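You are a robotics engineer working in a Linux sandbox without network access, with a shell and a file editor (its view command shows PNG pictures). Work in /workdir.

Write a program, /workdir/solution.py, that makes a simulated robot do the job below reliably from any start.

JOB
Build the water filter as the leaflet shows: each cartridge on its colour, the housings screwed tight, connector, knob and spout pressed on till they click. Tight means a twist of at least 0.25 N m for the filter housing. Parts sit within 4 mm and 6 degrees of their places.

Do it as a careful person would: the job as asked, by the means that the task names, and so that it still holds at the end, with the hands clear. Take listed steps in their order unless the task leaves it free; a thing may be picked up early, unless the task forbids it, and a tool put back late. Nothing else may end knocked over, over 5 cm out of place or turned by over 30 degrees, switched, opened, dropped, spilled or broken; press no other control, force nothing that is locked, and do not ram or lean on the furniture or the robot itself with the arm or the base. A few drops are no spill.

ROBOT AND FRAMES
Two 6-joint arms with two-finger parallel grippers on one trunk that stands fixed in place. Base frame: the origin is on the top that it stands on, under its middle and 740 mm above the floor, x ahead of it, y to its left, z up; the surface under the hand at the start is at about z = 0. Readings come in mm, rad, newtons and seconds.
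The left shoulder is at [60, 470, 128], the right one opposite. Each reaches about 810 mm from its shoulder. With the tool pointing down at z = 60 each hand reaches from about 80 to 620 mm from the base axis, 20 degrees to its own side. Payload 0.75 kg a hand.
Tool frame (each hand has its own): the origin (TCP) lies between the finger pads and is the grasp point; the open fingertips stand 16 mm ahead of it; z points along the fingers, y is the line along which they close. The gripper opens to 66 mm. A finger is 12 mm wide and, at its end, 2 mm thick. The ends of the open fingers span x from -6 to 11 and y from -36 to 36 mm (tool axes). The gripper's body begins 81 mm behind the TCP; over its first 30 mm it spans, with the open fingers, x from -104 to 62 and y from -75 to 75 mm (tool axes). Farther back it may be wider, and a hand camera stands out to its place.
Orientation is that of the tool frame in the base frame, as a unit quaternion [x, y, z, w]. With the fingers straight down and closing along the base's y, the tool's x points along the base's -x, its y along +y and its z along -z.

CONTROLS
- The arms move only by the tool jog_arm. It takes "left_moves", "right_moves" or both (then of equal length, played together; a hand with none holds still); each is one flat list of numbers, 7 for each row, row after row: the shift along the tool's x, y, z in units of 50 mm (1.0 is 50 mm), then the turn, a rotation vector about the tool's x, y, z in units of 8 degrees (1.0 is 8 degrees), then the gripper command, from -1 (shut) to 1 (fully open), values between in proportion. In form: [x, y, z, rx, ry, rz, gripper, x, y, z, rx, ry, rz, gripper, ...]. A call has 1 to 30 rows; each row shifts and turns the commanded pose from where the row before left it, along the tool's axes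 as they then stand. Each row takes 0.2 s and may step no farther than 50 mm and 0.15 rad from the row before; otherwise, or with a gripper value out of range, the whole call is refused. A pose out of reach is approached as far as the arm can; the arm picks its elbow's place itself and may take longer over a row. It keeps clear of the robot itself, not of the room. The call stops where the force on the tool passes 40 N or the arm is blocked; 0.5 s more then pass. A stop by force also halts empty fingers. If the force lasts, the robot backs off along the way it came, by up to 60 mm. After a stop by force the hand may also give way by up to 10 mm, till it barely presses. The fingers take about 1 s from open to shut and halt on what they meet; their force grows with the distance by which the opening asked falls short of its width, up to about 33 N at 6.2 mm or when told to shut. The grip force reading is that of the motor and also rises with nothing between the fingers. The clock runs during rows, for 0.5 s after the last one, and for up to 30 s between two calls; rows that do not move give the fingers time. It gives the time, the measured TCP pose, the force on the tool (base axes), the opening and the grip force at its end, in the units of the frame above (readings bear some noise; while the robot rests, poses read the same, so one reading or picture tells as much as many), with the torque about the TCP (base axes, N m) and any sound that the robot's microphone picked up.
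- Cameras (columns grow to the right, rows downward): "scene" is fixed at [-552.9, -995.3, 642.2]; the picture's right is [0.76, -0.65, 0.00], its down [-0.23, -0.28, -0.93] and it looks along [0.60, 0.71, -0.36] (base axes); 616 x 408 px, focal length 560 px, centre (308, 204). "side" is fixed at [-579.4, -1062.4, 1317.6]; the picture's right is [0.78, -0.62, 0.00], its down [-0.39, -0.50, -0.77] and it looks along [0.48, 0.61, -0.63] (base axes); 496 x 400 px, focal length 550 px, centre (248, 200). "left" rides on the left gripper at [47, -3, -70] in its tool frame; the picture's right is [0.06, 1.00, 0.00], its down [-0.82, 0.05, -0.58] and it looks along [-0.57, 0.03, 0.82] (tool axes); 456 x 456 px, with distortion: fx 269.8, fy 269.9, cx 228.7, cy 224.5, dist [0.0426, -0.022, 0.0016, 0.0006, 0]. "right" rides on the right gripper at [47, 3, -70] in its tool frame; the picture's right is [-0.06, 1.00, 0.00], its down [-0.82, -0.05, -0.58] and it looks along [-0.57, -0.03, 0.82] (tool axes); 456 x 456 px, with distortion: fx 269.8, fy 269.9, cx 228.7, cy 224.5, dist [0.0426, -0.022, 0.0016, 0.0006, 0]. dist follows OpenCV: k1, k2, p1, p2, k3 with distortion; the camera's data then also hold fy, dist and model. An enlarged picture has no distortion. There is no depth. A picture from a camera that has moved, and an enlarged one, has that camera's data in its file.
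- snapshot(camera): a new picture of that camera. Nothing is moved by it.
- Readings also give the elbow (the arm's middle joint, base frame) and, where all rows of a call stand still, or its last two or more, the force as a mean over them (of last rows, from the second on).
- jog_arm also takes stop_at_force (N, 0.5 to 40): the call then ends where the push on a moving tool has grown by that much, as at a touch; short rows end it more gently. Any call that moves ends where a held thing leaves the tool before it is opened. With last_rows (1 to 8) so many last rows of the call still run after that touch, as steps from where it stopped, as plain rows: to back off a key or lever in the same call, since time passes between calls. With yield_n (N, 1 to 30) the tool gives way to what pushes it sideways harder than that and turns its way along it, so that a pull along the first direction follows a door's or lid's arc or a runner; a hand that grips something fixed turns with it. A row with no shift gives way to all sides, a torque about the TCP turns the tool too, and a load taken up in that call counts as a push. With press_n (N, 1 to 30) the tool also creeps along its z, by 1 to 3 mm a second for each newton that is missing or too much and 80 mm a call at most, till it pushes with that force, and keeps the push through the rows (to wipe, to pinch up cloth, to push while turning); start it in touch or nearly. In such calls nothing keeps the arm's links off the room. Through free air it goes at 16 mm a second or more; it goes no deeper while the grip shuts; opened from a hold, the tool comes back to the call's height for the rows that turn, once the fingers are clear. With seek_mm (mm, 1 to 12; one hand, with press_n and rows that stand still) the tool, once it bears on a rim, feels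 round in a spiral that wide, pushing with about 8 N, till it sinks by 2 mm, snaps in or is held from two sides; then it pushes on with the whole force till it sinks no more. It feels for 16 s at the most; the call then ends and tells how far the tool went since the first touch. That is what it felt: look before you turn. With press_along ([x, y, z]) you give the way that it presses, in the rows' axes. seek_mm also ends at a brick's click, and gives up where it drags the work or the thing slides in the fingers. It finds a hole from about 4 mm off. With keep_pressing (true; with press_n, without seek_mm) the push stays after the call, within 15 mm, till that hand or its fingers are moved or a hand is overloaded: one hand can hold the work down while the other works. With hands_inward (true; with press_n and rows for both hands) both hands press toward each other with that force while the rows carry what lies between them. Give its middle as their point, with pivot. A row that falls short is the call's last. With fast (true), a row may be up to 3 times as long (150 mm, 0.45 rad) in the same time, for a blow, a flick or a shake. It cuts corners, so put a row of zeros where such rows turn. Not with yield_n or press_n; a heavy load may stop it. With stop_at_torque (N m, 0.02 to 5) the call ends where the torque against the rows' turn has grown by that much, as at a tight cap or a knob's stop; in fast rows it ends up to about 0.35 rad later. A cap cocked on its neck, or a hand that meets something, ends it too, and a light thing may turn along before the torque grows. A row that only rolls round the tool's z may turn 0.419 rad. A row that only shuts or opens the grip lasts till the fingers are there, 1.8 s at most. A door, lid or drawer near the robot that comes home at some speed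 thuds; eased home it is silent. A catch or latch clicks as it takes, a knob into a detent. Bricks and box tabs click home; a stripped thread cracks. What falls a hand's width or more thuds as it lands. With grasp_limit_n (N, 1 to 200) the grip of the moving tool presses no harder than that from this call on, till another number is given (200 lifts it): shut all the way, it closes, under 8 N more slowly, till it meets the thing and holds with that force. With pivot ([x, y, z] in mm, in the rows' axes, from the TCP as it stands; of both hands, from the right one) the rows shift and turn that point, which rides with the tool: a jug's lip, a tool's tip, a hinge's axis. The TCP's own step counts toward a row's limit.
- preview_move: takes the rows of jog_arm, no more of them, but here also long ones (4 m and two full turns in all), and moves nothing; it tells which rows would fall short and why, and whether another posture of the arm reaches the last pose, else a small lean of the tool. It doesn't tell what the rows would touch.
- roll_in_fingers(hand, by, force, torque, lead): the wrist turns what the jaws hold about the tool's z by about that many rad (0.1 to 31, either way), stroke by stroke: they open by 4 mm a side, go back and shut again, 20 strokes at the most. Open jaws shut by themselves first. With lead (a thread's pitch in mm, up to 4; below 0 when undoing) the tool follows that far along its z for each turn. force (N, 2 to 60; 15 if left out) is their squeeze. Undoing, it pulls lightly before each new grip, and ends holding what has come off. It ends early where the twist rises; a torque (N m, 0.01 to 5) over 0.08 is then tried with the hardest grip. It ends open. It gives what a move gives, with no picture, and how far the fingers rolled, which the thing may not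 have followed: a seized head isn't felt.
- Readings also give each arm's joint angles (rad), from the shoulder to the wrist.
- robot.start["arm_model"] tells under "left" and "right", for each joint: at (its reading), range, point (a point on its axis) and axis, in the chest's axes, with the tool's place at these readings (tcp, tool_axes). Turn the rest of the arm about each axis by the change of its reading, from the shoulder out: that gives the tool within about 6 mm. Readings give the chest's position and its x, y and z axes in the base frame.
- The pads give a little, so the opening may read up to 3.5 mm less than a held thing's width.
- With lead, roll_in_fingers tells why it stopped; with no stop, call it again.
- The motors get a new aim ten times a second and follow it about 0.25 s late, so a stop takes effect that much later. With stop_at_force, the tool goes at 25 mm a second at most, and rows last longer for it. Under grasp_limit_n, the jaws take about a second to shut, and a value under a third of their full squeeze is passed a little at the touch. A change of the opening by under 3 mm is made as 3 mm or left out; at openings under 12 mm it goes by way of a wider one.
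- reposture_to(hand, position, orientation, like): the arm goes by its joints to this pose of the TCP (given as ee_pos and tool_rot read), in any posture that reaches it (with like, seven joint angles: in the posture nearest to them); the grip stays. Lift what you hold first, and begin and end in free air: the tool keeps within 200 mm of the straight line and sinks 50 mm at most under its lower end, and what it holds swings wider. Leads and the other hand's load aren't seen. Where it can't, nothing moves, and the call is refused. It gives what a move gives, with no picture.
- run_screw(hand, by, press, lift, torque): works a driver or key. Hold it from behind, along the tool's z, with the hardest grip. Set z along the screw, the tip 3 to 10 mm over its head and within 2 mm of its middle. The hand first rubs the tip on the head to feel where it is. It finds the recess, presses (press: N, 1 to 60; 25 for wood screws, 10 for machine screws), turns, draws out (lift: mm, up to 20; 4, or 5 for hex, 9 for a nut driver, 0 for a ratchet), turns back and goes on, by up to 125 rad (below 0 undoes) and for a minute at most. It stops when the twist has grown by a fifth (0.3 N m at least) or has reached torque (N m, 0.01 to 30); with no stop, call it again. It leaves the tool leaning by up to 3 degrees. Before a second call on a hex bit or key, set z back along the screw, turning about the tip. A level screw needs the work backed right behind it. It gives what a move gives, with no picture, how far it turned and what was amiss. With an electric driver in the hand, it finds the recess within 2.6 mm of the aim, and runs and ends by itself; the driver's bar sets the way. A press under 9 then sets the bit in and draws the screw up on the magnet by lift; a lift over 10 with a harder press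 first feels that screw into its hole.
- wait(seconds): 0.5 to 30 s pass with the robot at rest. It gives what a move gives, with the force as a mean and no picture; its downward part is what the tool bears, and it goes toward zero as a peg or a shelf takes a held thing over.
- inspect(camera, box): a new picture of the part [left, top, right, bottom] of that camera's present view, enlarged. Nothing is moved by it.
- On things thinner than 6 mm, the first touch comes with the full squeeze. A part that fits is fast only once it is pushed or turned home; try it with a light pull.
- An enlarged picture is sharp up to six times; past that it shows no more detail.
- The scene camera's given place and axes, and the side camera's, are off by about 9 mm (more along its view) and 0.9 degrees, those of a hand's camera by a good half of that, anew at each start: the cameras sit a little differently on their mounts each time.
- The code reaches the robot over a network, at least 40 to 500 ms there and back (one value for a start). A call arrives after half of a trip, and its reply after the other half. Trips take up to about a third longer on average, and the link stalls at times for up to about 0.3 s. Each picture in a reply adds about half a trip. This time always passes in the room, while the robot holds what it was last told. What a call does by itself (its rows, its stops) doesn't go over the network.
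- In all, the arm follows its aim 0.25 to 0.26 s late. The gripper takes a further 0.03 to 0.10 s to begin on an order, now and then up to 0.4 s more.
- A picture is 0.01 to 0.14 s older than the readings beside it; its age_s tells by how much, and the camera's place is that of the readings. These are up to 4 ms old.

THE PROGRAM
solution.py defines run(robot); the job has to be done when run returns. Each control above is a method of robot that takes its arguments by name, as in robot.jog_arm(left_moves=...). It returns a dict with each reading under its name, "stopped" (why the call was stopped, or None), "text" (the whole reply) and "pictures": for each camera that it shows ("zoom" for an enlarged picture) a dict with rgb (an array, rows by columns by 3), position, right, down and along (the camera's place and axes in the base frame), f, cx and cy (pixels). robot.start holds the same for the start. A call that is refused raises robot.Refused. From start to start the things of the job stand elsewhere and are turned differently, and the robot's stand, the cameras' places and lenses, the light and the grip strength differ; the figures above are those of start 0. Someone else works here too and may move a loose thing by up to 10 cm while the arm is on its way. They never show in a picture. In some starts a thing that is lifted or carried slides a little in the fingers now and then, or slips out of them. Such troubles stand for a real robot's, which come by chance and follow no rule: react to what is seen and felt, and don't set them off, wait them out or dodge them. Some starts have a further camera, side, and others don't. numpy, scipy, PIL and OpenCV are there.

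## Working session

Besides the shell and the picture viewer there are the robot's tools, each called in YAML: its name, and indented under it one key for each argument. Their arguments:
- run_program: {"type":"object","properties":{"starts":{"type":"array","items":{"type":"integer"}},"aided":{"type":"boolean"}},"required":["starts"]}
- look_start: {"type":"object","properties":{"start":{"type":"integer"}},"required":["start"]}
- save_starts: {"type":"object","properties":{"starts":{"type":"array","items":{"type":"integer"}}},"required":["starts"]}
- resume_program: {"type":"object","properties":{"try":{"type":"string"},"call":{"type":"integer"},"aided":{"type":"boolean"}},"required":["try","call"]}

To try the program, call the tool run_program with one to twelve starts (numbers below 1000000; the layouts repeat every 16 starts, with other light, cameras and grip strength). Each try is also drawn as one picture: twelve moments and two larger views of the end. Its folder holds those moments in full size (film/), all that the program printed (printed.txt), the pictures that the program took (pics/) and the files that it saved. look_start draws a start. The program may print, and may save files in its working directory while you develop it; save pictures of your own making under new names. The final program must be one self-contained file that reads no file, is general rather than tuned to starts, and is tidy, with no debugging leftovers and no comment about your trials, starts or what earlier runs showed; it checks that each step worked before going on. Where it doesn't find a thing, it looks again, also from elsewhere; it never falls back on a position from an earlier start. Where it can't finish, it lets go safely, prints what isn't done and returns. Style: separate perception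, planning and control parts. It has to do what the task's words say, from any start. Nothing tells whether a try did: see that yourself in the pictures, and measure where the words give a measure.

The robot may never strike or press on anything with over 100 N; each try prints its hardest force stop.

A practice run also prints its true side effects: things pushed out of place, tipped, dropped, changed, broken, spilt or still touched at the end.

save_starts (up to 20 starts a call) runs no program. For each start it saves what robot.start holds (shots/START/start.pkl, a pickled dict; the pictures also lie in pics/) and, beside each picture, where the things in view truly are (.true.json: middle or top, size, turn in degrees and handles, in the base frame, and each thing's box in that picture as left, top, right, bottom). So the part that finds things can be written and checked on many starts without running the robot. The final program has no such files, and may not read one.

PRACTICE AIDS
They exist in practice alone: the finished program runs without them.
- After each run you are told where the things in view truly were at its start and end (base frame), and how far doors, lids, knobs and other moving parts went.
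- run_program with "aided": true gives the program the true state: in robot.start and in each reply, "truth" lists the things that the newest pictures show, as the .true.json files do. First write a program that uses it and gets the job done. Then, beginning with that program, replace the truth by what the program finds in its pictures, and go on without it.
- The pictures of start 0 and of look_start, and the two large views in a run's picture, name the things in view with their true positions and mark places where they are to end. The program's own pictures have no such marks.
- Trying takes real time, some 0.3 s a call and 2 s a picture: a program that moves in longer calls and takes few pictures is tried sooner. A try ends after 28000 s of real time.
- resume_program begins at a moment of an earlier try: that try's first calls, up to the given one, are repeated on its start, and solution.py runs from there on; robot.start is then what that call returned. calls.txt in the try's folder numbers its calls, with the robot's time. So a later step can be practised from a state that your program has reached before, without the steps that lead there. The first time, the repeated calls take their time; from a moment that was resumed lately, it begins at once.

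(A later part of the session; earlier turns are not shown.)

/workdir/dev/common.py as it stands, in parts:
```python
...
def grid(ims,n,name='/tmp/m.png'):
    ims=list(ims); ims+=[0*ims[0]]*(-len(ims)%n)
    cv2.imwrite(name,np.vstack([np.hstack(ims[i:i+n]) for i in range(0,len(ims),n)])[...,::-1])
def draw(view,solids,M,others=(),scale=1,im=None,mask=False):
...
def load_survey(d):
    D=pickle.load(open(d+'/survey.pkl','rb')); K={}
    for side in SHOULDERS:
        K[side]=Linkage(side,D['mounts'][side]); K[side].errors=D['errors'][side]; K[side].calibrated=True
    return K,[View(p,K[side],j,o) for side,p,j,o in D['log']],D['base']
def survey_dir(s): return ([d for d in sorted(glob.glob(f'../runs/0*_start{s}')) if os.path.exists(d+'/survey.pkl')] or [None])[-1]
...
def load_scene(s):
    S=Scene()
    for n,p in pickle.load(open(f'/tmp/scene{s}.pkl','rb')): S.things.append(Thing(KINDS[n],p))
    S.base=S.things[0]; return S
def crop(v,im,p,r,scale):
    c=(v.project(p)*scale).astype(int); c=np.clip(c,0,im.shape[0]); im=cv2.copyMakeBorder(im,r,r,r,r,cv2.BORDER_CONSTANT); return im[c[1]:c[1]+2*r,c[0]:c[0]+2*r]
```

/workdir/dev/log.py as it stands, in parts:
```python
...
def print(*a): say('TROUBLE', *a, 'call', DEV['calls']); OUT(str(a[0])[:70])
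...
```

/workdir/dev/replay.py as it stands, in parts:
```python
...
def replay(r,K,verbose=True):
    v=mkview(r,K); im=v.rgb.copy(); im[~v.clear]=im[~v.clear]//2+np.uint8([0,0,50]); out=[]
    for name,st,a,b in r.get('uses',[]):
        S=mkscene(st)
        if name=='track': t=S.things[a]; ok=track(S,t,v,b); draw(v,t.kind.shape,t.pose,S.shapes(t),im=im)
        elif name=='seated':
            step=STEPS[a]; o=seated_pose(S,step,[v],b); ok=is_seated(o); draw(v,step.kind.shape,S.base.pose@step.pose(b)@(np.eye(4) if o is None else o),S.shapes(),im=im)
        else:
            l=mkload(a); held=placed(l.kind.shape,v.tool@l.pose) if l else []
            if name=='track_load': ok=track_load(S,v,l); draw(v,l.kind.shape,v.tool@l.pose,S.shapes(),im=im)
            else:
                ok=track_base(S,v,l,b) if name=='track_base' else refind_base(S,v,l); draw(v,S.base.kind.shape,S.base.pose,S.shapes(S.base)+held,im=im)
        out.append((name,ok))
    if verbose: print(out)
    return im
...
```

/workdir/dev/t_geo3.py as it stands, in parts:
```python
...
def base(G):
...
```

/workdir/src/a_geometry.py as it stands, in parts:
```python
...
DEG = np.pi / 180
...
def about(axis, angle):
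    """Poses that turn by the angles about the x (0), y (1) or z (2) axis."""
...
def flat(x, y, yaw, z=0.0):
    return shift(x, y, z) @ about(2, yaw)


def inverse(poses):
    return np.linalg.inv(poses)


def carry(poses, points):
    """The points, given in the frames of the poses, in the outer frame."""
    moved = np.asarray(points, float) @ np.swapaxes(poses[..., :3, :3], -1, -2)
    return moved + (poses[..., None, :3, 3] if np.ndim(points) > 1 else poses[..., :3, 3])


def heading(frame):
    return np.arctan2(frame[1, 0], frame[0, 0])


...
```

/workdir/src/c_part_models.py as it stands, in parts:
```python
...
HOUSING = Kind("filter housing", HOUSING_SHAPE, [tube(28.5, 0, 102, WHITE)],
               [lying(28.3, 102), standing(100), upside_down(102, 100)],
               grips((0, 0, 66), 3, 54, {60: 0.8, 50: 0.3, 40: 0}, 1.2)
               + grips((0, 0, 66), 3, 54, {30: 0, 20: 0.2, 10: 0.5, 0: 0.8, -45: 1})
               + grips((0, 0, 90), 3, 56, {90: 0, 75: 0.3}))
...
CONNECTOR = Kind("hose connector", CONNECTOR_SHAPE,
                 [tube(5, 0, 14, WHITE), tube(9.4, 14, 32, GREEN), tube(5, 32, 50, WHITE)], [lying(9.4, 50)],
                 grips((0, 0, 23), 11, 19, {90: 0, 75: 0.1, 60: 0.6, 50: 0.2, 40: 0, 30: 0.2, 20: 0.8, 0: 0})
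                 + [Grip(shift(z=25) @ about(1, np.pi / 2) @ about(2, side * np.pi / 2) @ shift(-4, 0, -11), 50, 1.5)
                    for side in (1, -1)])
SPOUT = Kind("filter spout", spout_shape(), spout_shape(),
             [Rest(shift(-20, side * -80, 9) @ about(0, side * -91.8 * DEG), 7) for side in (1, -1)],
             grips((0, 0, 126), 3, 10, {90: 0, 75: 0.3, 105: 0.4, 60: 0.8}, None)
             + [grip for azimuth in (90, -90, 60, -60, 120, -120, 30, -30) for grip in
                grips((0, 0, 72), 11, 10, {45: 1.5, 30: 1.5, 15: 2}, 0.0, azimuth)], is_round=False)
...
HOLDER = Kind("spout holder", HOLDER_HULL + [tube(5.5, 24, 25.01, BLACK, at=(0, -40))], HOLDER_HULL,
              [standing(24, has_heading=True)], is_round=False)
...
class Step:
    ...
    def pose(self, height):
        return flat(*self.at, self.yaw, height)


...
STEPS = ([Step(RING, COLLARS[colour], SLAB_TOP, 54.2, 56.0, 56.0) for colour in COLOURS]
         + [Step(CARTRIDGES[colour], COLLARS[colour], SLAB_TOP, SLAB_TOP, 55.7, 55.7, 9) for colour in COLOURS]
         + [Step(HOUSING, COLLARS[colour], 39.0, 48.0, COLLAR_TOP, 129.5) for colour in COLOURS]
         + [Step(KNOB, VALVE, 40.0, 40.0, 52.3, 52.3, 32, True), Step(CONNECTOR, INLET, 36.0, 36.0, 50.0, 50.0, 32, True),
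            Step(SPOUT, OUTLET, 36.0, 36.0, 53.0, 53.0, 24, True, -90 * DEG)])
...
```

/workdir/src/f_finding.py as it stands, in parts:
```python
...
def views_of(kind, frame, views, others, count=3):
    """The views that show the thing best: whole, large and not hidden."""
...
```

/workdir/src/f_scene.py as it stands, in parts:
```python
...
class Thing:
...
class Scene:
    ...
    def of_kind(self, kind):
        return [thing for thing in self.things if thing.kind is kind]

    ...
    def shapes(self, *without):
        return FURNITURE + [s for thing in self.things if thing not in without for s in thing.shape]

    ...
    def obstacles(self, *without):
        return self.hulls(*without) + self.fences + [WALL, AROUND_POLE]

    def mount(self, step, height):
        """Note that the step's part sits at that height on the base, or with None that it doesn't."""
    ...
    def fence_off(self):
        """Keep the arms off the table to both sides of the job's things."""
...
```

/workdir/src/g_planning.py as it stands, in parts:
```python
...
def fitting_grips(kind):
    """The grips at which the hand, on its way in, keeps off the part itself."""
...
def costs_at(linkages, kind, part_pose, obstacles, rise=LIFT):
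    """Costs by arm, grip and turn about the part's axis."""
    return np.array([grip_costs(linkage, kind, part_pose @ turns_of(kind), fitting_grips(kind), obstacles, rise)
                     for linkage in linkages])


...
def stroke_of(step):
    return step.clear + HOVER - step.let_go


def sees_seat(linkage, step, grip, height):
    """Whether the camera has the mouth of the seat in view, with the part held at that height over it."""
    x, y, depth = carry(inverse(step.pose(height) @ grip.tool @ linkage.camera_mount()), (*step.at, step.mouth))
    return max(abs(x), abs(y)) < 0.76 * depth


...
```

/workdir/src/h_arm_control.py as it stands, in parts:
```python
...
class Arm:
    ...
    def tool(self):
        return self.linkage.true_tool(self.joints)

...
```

View /tmp/m.png

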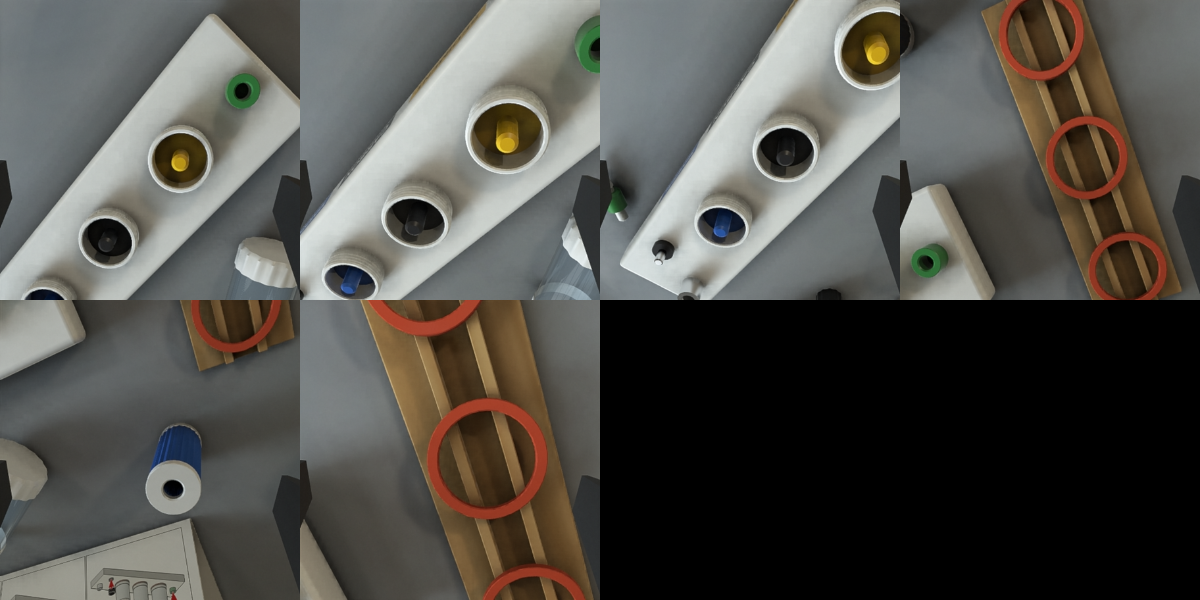

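```bash
cd /workdir; python3 - <<'E'
import cv2,glob,numpy as np
fs=sorted(glob.glob('runs/003_start7/pics/*zoom.png'))+sorted(glob.glob('runs/005_start3/pics/*zoom.png'))
ims=[cv2.resize(cv2.imread(f),(300,300)) for f in fs]
ims+= [0*ims[0]]*(-len(ims)%4)
cv2.imwrite('/tmp/m.png',np.vstack([np.hstack(ims[i:i+4]) for i in range(0,len(ims),4)]))
print(fs)
E
```

```text
['runs/003_start7/pics/001_zoom.png', 'runs/003_start7/pics/002_zoom.png', 'runs/003_start7/pics/003_zoom.png', 'runs/003_start7/pics/004_zoom.png', 'runs/003_start7/pics/005_zoom.png', 'runs/003_start7/pics/006_zoom.png', 'runs/003_start7/pics/007_zoom.png', 'runs/003_start7/pics/008_zoom.png', 'runs/005_start3/pics/007_zoom.png', 'runs/005_start3/pics/013_zoom.png', 'runs/005_start3/pics/019_zoom.png']
```

View /tmp/m.png

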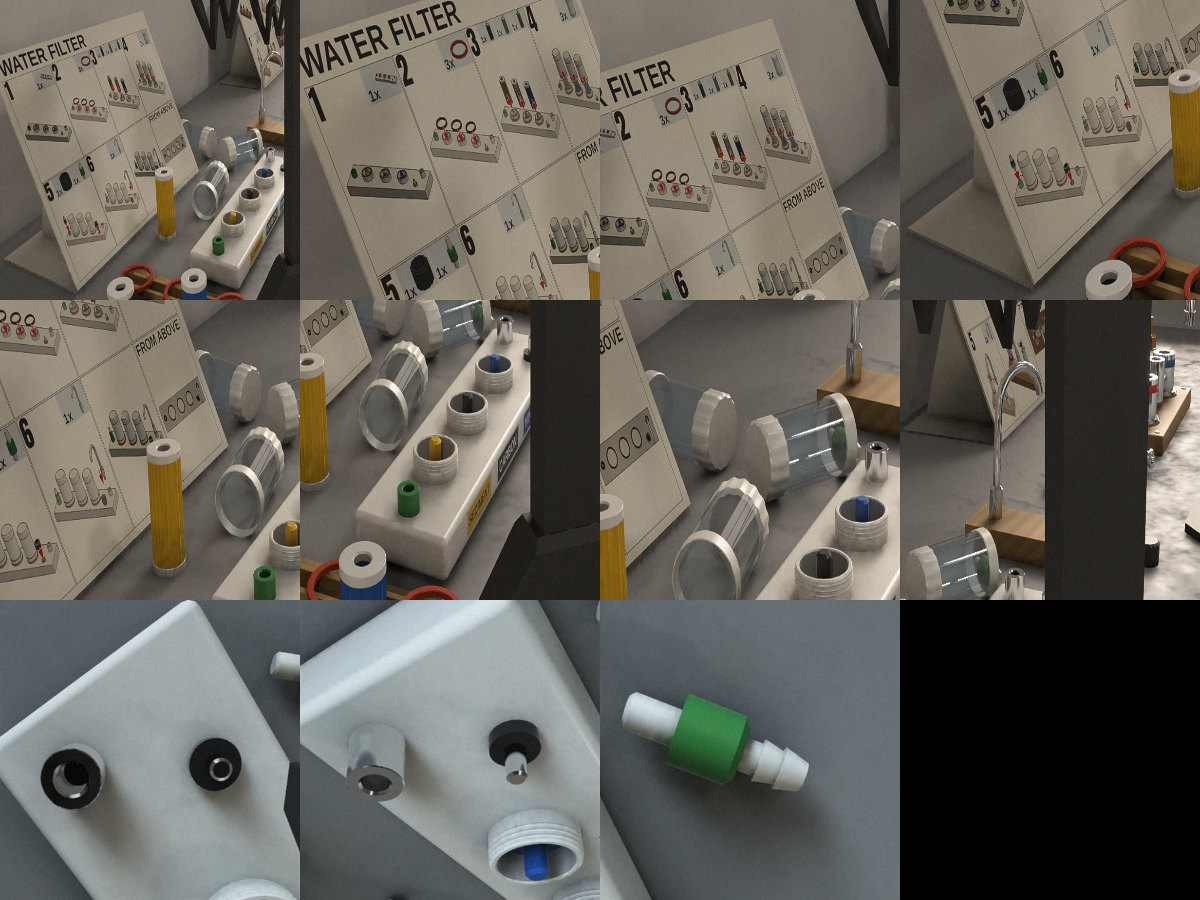

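```bash
cd /workdir/dev; cat > t21.py <<'E'
exec(open('common.py').read()); from t_lay import ALL
def prep(s,i):
    K,V,B=load_survey(survey_dir(s)); S=load_scene(s); S.fence_off(); L=list(K.values())
    if s==10: S.things.append(Thing(HOUSING,flat(274,-211,100*DEG)@HOUSING.rests[0].pose))
    sp=S.of_kind(SPOUT)[0]; T=[x for x in ALL[s] if x['name']=='filter spout'][0]; sp.pose=flat(*sp.pose[:2,3],(T['yaw']-90)*DEG,4)@about(1,2.7*DEG)
    for step in STEPS[:i]: S.things.remove(S.of_kind(step.kind)[0]); S.mount(step,step.home)
    return L,S
def gname(g): return '%s%.0f@%.0f'%('f'*int(g.tool[2,0]>.01),np.degrees(np.arcsin(-g.tool[2,2].clip(-1,1))),np.degrees(np.arctan2(g.tool[1,1],g.tool[0,1]))-90)
if sys.argv[0].endswith('t21.py'):
  i=int(sys.argv[1]); step=STEPS[i]
  for s in map(int,sys.argv[2:]):
    L,S=prep(s,i); th=S.of_kind(step.kind)[0]; ob=S.obstacles(th); G=fitting_grips(step.kind)
    seat=S.base.pose@step.pose(step.let_go)
    pl=costs_at(L,step.kind,seat,ob,stroke_of(step)).min(2); pk=costs_at(L,step.kind,th.pose,ob).min(2)
    blind=[not sees_seat(L[0],step,g,step.clear+15) for g in G]
    print(s,'at',th.pose[:2,3].round(),'seat',seat[:2,3].round(),'yaw',round(heading(seat)/DEG))
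    for nm,c in (('pick',pk),('place',pl)):
        for a in (0,1): print('  ',nm,'LR'[a],' '.join('%s%s:%.1f'%(gname(g),'!'*b,x) for g,x,b in zip(G,c[a],blind) if np.isfinite(x)))
E
python3 t21.py 10 0 6 12; python3 t21.py 11 0 5 11 12 15
```

```text
0 at [459.  38.] seat [ -1. 131.] yaw 26
   pick L 20@0:4.1 f20@-180:3.0 -0@0:1.2 -0@45:0.2 -0@-45:0.1
   pick R 
   place L 90@0:1.8 75@0:1.2 f75@-180:3.1
   place R 
6 at [ 327. -235.] seat [326. 214.] yaw -94
   pick L 
   pick R 
   place L 90@0:0.8 75@0:0.9 f75@-180:1.0 60@0:1.1 f60@-180:1.0 50@0:1.2 f50@-180:1.0 40@0:1.2 f40@-180:1.0 30@0:1.2 f30@-180:1.0 20@0:1.2
   place R 
12 at [136. -67.] seat [-27. 134.] yaw 23
   pick L f40@-180:0.4 30@0:0.4 f30@-180:0.1 20@0:0.1 f20@-180:0.1 -0@0:0.1 f-0@-180:0.1 -0@45:0.1 -0@-45:1.6
   pick R f40@-180:0.6 30@0:0.4 f30@-180:0.2 20@0:0.1 f20@-180:0.2 -0@0:0.1 f-0@-180:0.1 -0@45:0.1 -0@-45:0.1
   place L 90@0:2.2 75@0:2.3 f75@-180:2.6
   place R 
0 at [ 434. -239.] seat [283. 297.] yaw -64
   pick L 
   pick R 90@0:0.1 75@0:0.2 f75@0:0.1 45@90!:0.8 f45@-90:0.8 30@90!:0.9 f30@-90:0.9 15@90!:1.2 45@60!:0.7 f45@-120:0.6 30@60!:0.7 f30@-120:0.6 15@60!:0.7 45@-240!:1.2 f45@-60:1.2 30@-240!:1.1 f30@-60:1.0 15@-240!:2.3 45@-120!:0.7 f45@60:0.6 30@-120!:0.8 15@-120!:1.6 45@30!:0.6 f45@-150:0.5 30@30!:1.4 f30@-150:1.3
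   place L 90@0:0.1 75@0:0.1 f75@0:0.1 60@0!:0.1 45@-90!:0.3 f45@-270:0.2 30@-90!:1.1 f30@-270:0.9 45@-60!:0.2 f45@-240:0.1 30@-60!:0.2 f30@-240:0.1 15@-60!:0.4 f15@-240:0.7 f45@-60:3.6 45@-120!:1.4 f45@60:1.3 45@30!:0.8 45@-30!:0.2 f45@-210:0.2 30@-30!:0.3 f30@-210:0.2 15@-30!:0.3 f15@-210:0.4
   place R 
5 at [ 340. -290.] seat [330. 221.] yaw -42
   pick L 
   pick R 90@0:0.2 75@0:0.2 f75@0:0.2 60@0!:0.5 45@90!:0.8 f45@-90:0.7 30@90!:0.9 f30@-90:0.8 15@90!:1.1 45@-90!:0.8 f45@-270:0.7 30@-90!:1.3 f30@-270:1.2 45@60!:0.7 f45@-120:0.6 30@60!:0.7 f30@-120:0.6 15@60!:1.7 45@-60!:1.6 f45@-240:1.4 45@-240!:0.8 f45@-60:0.8 30@-240!:1.0 f30@-60:1.0 15@-240!:2.6 45@-120!:0.7 f45@60:0.6 30@-120!:0.7 f30@60:0.7 15@-120!:0.8 45@30!:0.5 f45@-150:0.4 30@30!:1.2 f30@-150:1.1
   place L 90@0:0.1 75@0:0.1 f75@0:0.4 60@0!:0.1 45@-90!:0.2 f45@-270:0.1 30@-90!:0.2 f30@-270:0.1 15@-90!:0.4 f15@-270:0.8 45@-60!:0.2 f45@-240:0.2 30@-60!:0.3 f30@-240:0.2 15@-60!:0.3 f15@-240:0.5 f45@-60:4.3 45@-120!:0.7 f45@60:0.7 45@30!:0.4 f45@-150:0.4 30@30!:0.6 f30@-150:0.5 15@30!:0.7 f15@-150:0.5 45@-30!:0.2 f45@-210:0.2 30@-30!:0.4 f30@-210:0.3 15@-30!:0.6 f15@-210:0.9
   place R 
11 at [ 427. -267.] seat [381. 318.] yaw -10
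   pick L 
   pick R 90@0:0.2 75@0:0.2 f75@0:0.2 45@90!:0.8 f45@-90:0.7 30@90!:0.8 f30@-90:0.8 15@90!:1.1 45@-90!:1.2 f45@-270:1.2 45@60!:0.7 f45@-120:0.6 30@60!:0.7 f30@-120:0.6 15@60!:0.8 45@-240!:0.8 f45@-60:0.7 30@-240!:0.9 f30@-60:1.0 15@-240!:2.0 45@-120!:0.7 f45@60:0.6 30@-120!:0.9 45@30!:1.2 f45@-150:1.1
   place L 90@0:0.1 75@0:0.1 f75@0:0.3 60@0!:0.1 45@-90!:0.2 f45@-270:0.1 30@-90!:0.2 f30@-270:0.2 15@-90!:0.3 f15@-270:0.3 45@-60!:0.2 f45@-240:0.2 30@-60!:0.3 f30@-240:0.2 15@-60!:0.4 f15@-240:0.5 45@-120!:0.2 f45@60:0.1 30@-120!:0.6 f30@60:0.5 45@30!:0.4 f45@-150:0.4 30@30!:0.5 f30@-150:0.4 15@30!:0.5 f15@-150:0.4 45@-30!:0.4 f45@-210:0.4 30@-30!:0.7 f30@-210:0.6
   place R 
12 at [380. -61.] seat [267. 284.] yaw -67
   pick L 45@90!:0.7 f45@-90:0.8 30@90!:0.9 f30@-90:1.0 15@90!:1.4 45@60!:0.6 f45@-120:0.7 30@60!:2.2 f30@-120:2.1 15@60!:1.6 45@-240!:0.6 f45@-60:0.6 30@-240!:0.7 f30@-60:0.9 15@-240!:1.8 45@30!:0.4 f45@-150:0.4 30@30!:0.5 f30@-150:0.5 15@30!:0.6
   pick R 45@90!:0.8 f45@-90:0.7 30@90!:1.0 f30@-90:1.1 45@-90!:0.8 f45@-270:0.7 30@-90!:0.8 f30@-270:0.7 15@-90!:1.1 45@-240!:0.7 f45@-60:0.6 30@-240!:0.7 f30@-60:0.8 15@-240!:1.8 45@-120!:0.7 f45@60:0.7 30@-120!:0.8 f30@60:0.7 15@-120!:0.8
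   place L 90@0:0.1 75@0:0.1 f75@0:0.1 60@0!:0.1 45@-90!:0.3 f45@-270:0.2 30@-90!:0.9 f30@-270:0.7 45@-60!:0.2 f45@-240:0.1 30@-60!:0.2 f30@-240:0.1 15@-60!:0.3 f15@-240:0.3 f45@-60:3.6 45@-120!:1.3 f45@60:1.1 45@30!:0.8 45@-30!:0.2 f45@-210:0.2 30@-30!:0.3 f30@-210:0.2 15@-30!:0.3 f15@-210:0.5
   place R 
15 at [ 438. -261.] seat [152. 220.] yaw 1
   pick L 
   pick R 90@0:0.2 75@0:0.3 f75@0:0.2 45@90!:0.8 f45@-90:0.7 30@90!:0.8 f30@-90:0.8 45@-90!:0.8 f45@-270:0.8 30@-90!:1.7 f30@-270:1.6 45@60!:0.7 f45@-120:0.6 30@60!:0.7 f30@-120:0.6 15@60!:1.0 45@-240!:0.7 f45@-60:0.7 30@-240!:0.9 f30@-60:0.9 15@-240!:1.3 45@-120!:0.7 f45@60:0.6 30@-120!:0.8
   place L 90@0:0.1 75@0:0.1 f75@0:0.1 60@0!:0.2 45@-90!:0.3 f45@-270:0.5 30@-90!:1.6 f30@-270:2.9 45@-60!:0.4 45@-120!:0.2 f45@60:0.2 30@-120!:0.3 f30@60:0.2 15@-120!:0.4 f15@60:1.4 45@30!:0.4 f45@-150:0.4 30@30!:0.7 f30@-150:0.6 15@30!:1.0 f15@-150:1.1
   place R 
```

```bash
cd /workdir; awk '/STEP 11/{f=1} f' runs/038_start3/trace.txt | grep -v "adv" | cut -c1-260 | head -40
```

```text
STEP 11 call 1125 t 1409 real 204
 plan filter spout at [ 514. -363.] R slope 90 cost 0.4 
  > pick 1125
  > approach 1125
   track #8 True 0.74/0.49/74 d[-2.8  0.1 -0.5] r[ 0.3  0.5 -0.5] at [ 512.4 -363.   118.7] TRUE [ 504. -369.   85.] y-41 t3 z[4.0, 167.0]
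   track #9 True 0.68/0.39/124 d[-0.3 -0.7 -0.2] r[-0.  -0.1 -0.2] at [ 511.9 -363.7  118.5] TRUE [ 504. -369.   85.] y-41 t3 z[4.0, 167.0]
  > insert 1148
  > hover 1148
   track_base #10 True 0.70/0.64/126 0.72/0.64/123 d[-2.7  0.4 -0. ] r[ 0.3  0.6 -0.5] at [296.   48.7  29.4] TRUE [295.  50.  29.] y-90 t0 z[0.0, 58.0]
   track_load #10 True 0.77/0.00/97 d[-0.  -0.1 -0. ] r[-0.1 -0.1  0.9] at [ 300.2 -116.3  223.7] TRUE [ 289. -116.  192.] y-90 t2 z[112.0, 272.0]
   track_base #11 True 0.71/0.55/120 d[0.2 0.5 0.9] r[-0.1 -0.1  0. ] at [296.2  49.2  30.3] TRUE [295.  50.  29.] y-90 t0 z[0.0, 58.0]
   track_load #11 True 0.79/0.00/175 d[1.5 0.1 0.3] r[-0.1  0.5  0. ] at [ 295.3 -118.8  177. ] TRUE [ 284. -118.  146.] y-89 t0 z[66.0, 225.0]
  > enter 1162
  enter False left -8.5 push 20 call 1188
   track_base #12 True 0.72/0.57/123 d[ 0.   0.  -0.2] r[-0.  0. -0.] at [296.2  49.3  30.1] TRUE [295.  50.  29.] y-90 t0 z[0.0, 58.0]
   track_load #12 True 0.63/0.00/177 d[ 1.3 -0.8  0.3] r[ 0.3  0.5 -0. ] at [ 294.1 -117.2  178.8] TRUE [ 282. -117.  169.] y-89 t2 z[88.0, 250.0]
  > enter 1201
  enter False left -8.3 push 0 call 1228
   track_base #13 True 0.72/0.57/130 d[ 0.3 -0.  -0.2] r[-0.1 -0.1 -0. ] at [296.5  49.3  29.9] TRUE [295.  50.  29.] y-90 t0 z[0.0, 58.0]
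   track_load #13 True 0.66/0.00/174 d[-0.6  0.4 -0.1] r[-0.1 -0.2  0. ] at [ 293.9 -116.9  178.9] TRUE [ 281. -117.  169.] y-89 t1 z[89.0, 249.0]
  > enter 1236
  enter False left -8.2 push 0 call 1252
   track_base #14 True 0.76/0.54/117 d[-0.1 -0.1  1.1] r[ 0.  -0.3  0.1] at [296.2  49.1  31. ] TRUE [295.  50.  29.] y-90 t0 z[0.0, 58.0]
   track_load #14 True 0.62/0.00/179 d[ 1.6 -0.   0.3] r[ 0.1  0.8 -0. ] at [ 296.  -117.   177.8] TRUE [ 284. -117.  168.] y-89 t2 z[88.0, 249.0]
  > enter 1260
  enter False left -8.4 push 0 call 1277
   track_base #15 True 0.76/0.55/134 d[ 0.1 -0.1 -1.2] r[-0.3 -0.1 -0. ] at [296.3  49.1  29.8] TRUE [295.  50.  29.] y-90 t0 z[0.0, 58.0]
   track_load #15 True 0.60/0.00/177 d[-0.3  0.1 -0.1] r[-0.  -0.1  0. ] at [ 294.2 -119.3  177.5] TRUE [ 282. -119.  168.] y-89 t1 z[88.0, 248.0]
  > enter 1285
  enter False left -8.9 push -0 call 1305
   track_base #16 True 0.87/0.56/129 d[0.1 0.1 0.2] r[-0.  -0.4 -0.1] at [296.2  49.3  30. ] TRUE [295.  50.  29.] y-90 t0 z[0.0, 58.0]
   track_load #16 True 0.59/0.00/177 d[-0.3 -0.1 -0.1] r[ 0.  -0.2 -0. ] at [ 294.3 -115.2  179. ] TRUE [ 282. -115.  169.] y-89 t1 z[89.0, 249.0]
  > enter 1312
  enter False left -8.0 push 0 call 1331
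   track_base #17 True 0.86/0.55/134 d[-0.3 -0.3 -1.1] r[-0.2 -0.2  0.1] at [295.8  49.1  28.9] TRUE [295.  50.  29.] y-90 t0 z[0.0, 58.0]
   track_load #17 True 0.60/0.00/178 d[0.2 0.2 0. ] r[-0.1  0.   0. ] at [ 289.9 -116.8  179.9] TRUE [ 277. -116.  170.] y-89 t2 z[89.0, 251.0]
  > enter 1342
  enter False left -9.1 push 0 call 1359
  > recover 1364
  > set_down 1364
```

```bash
cd /workdir/dev; sed -i 's/ok=track_base(S,v,l,b) if/ok=track_base(S,v,l,(carry(S.base.pose,(*OUTLET,60)) if b is True else None) if isinstance(b,bool) else b) if/' replay.py; python3 replay.py 038 8 9 10 11 12 13
```

```text
[('track', True)]
[('track', True)]
[('track_base', True), ('track_load', True)]
[('track_base', True), ('track_load', True)]
[('track_base', True), ('track_load', True)]
[('track_base', True), ('track_load', True)]
```

View /tmp/m.png

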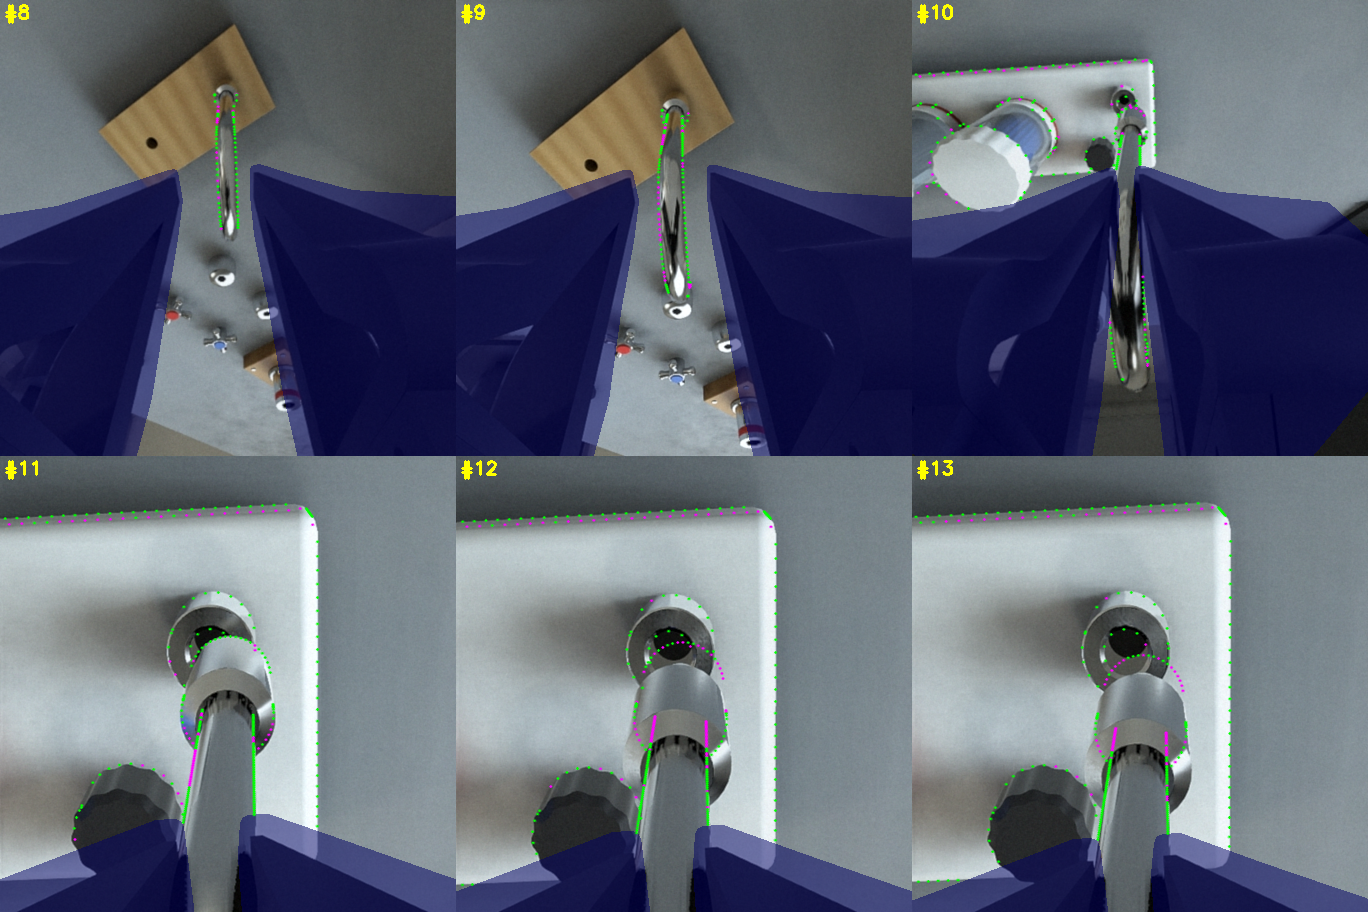

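```bash
cd /workdir/dev; cat > /tmp/a.py <<'E'
exec(open('t21.py').read())
L,S=prep(6,10); th=S.of_kind(CONNECTOR)[0]; K,V,B=load_survey(survey_dir(6))
vs=views_of(CONNECTOR,th.pose,V,S.shapes(th),3)
ims=[]
for v in vs:
    im=draw(v,CONNECTOR.shape,th.pose,S.shapes(th),scale=2); h=S.of_kind(HOLDER)[0]; draw(v,HOLDER.shape,h.pose,S.shapes(h),scale=2,im=im); ims.append(crop(v,im,th.middle,200,2))
grid(ims,3)
h=S.of_kind(HOLDER)[0]; print(h.pose[:3,3],heading(h.pose)/DEG, carry(inverse(h.pose)@th.pose,[[0,0,0],[0,0,23],[0,0,50]]), carry(inverse(h.pose),S.of_kind(SPOUT)[0].pose[:3,3]))
print([x for x in ALL[6] if 'conn' in x['name']])
E
python3 /tmp/a.py
```

```text
Traceback (most recent call last):
  File "/tmp/a.py", line 1, in <module>
    exec(open('t21.py').read())
    ~~~~^^^^^^^^^^^^^^^^^^^^^^^
  File "<string>", line 1, in <module>
ModuleNotFoundError: No module named 't_lay'
```

View /tmp/m.png

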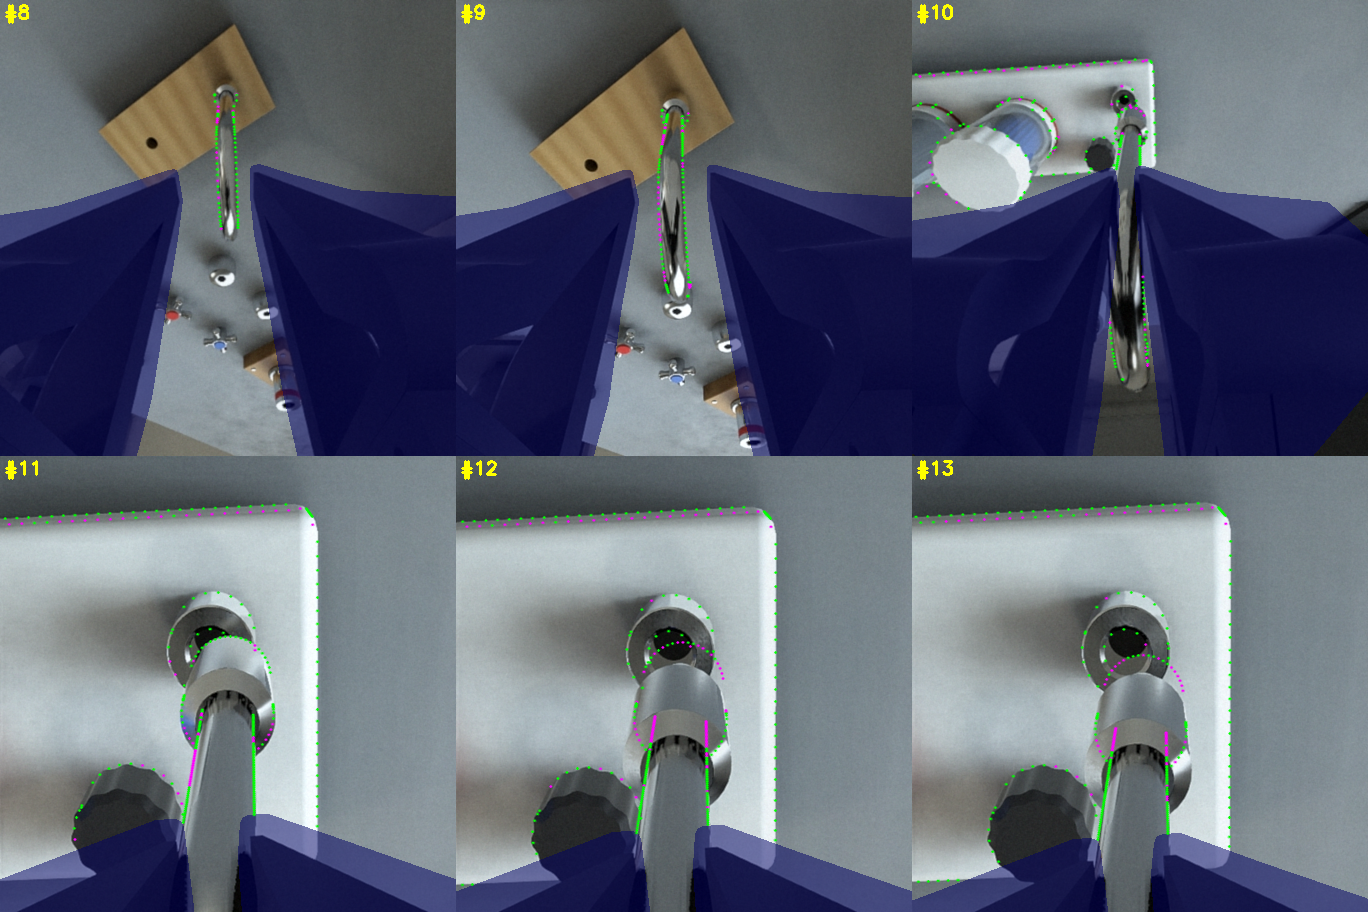

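```bash
cd /workdir/dev; PYTHONPATH=. python3 /tmp/a.py && cp /tmp/m.png /tmp/n.png
```

```text
Traceback (most recent call last):
  File "/tmp/a.py", line 1, in <module>
    exec(open('t21.py').read())
    ~~~~^^^^^^^^^^^^^^^^^^^^^^^
  File "<string>", line 1, in <module>
  File "<string>", line 2, in <module>
  File "/workdir/src/a_geometry.py", line 10, in <module>
    import cv2
ModuleNotFoundError: No module named 'cv2'
```

```bash
cd /workdir/dev; echo "[$PYTHONPATH]"; cp /tmp/a.py a_tmp.py; python3 a_tmp.py
```

```text
[ 295.18 -274.11    0.7 ] -94.58390680719833 [[-41.99  28.97   8.02]
 [-44.62  51.82   7.99]
 [-47.72  78.64   7.95]] [-0.14 43.9   3.26]
[{'name': 'hose connector', 'centre': [353.0, -232.0, 10.0], 'size': [19.0, 19.0, 50.0], 'yaw': 2.0, 'tilt': 90, 'foot_top_z': [0.0, 19.0], 'box': [306, 269, 320, 278]}]
```

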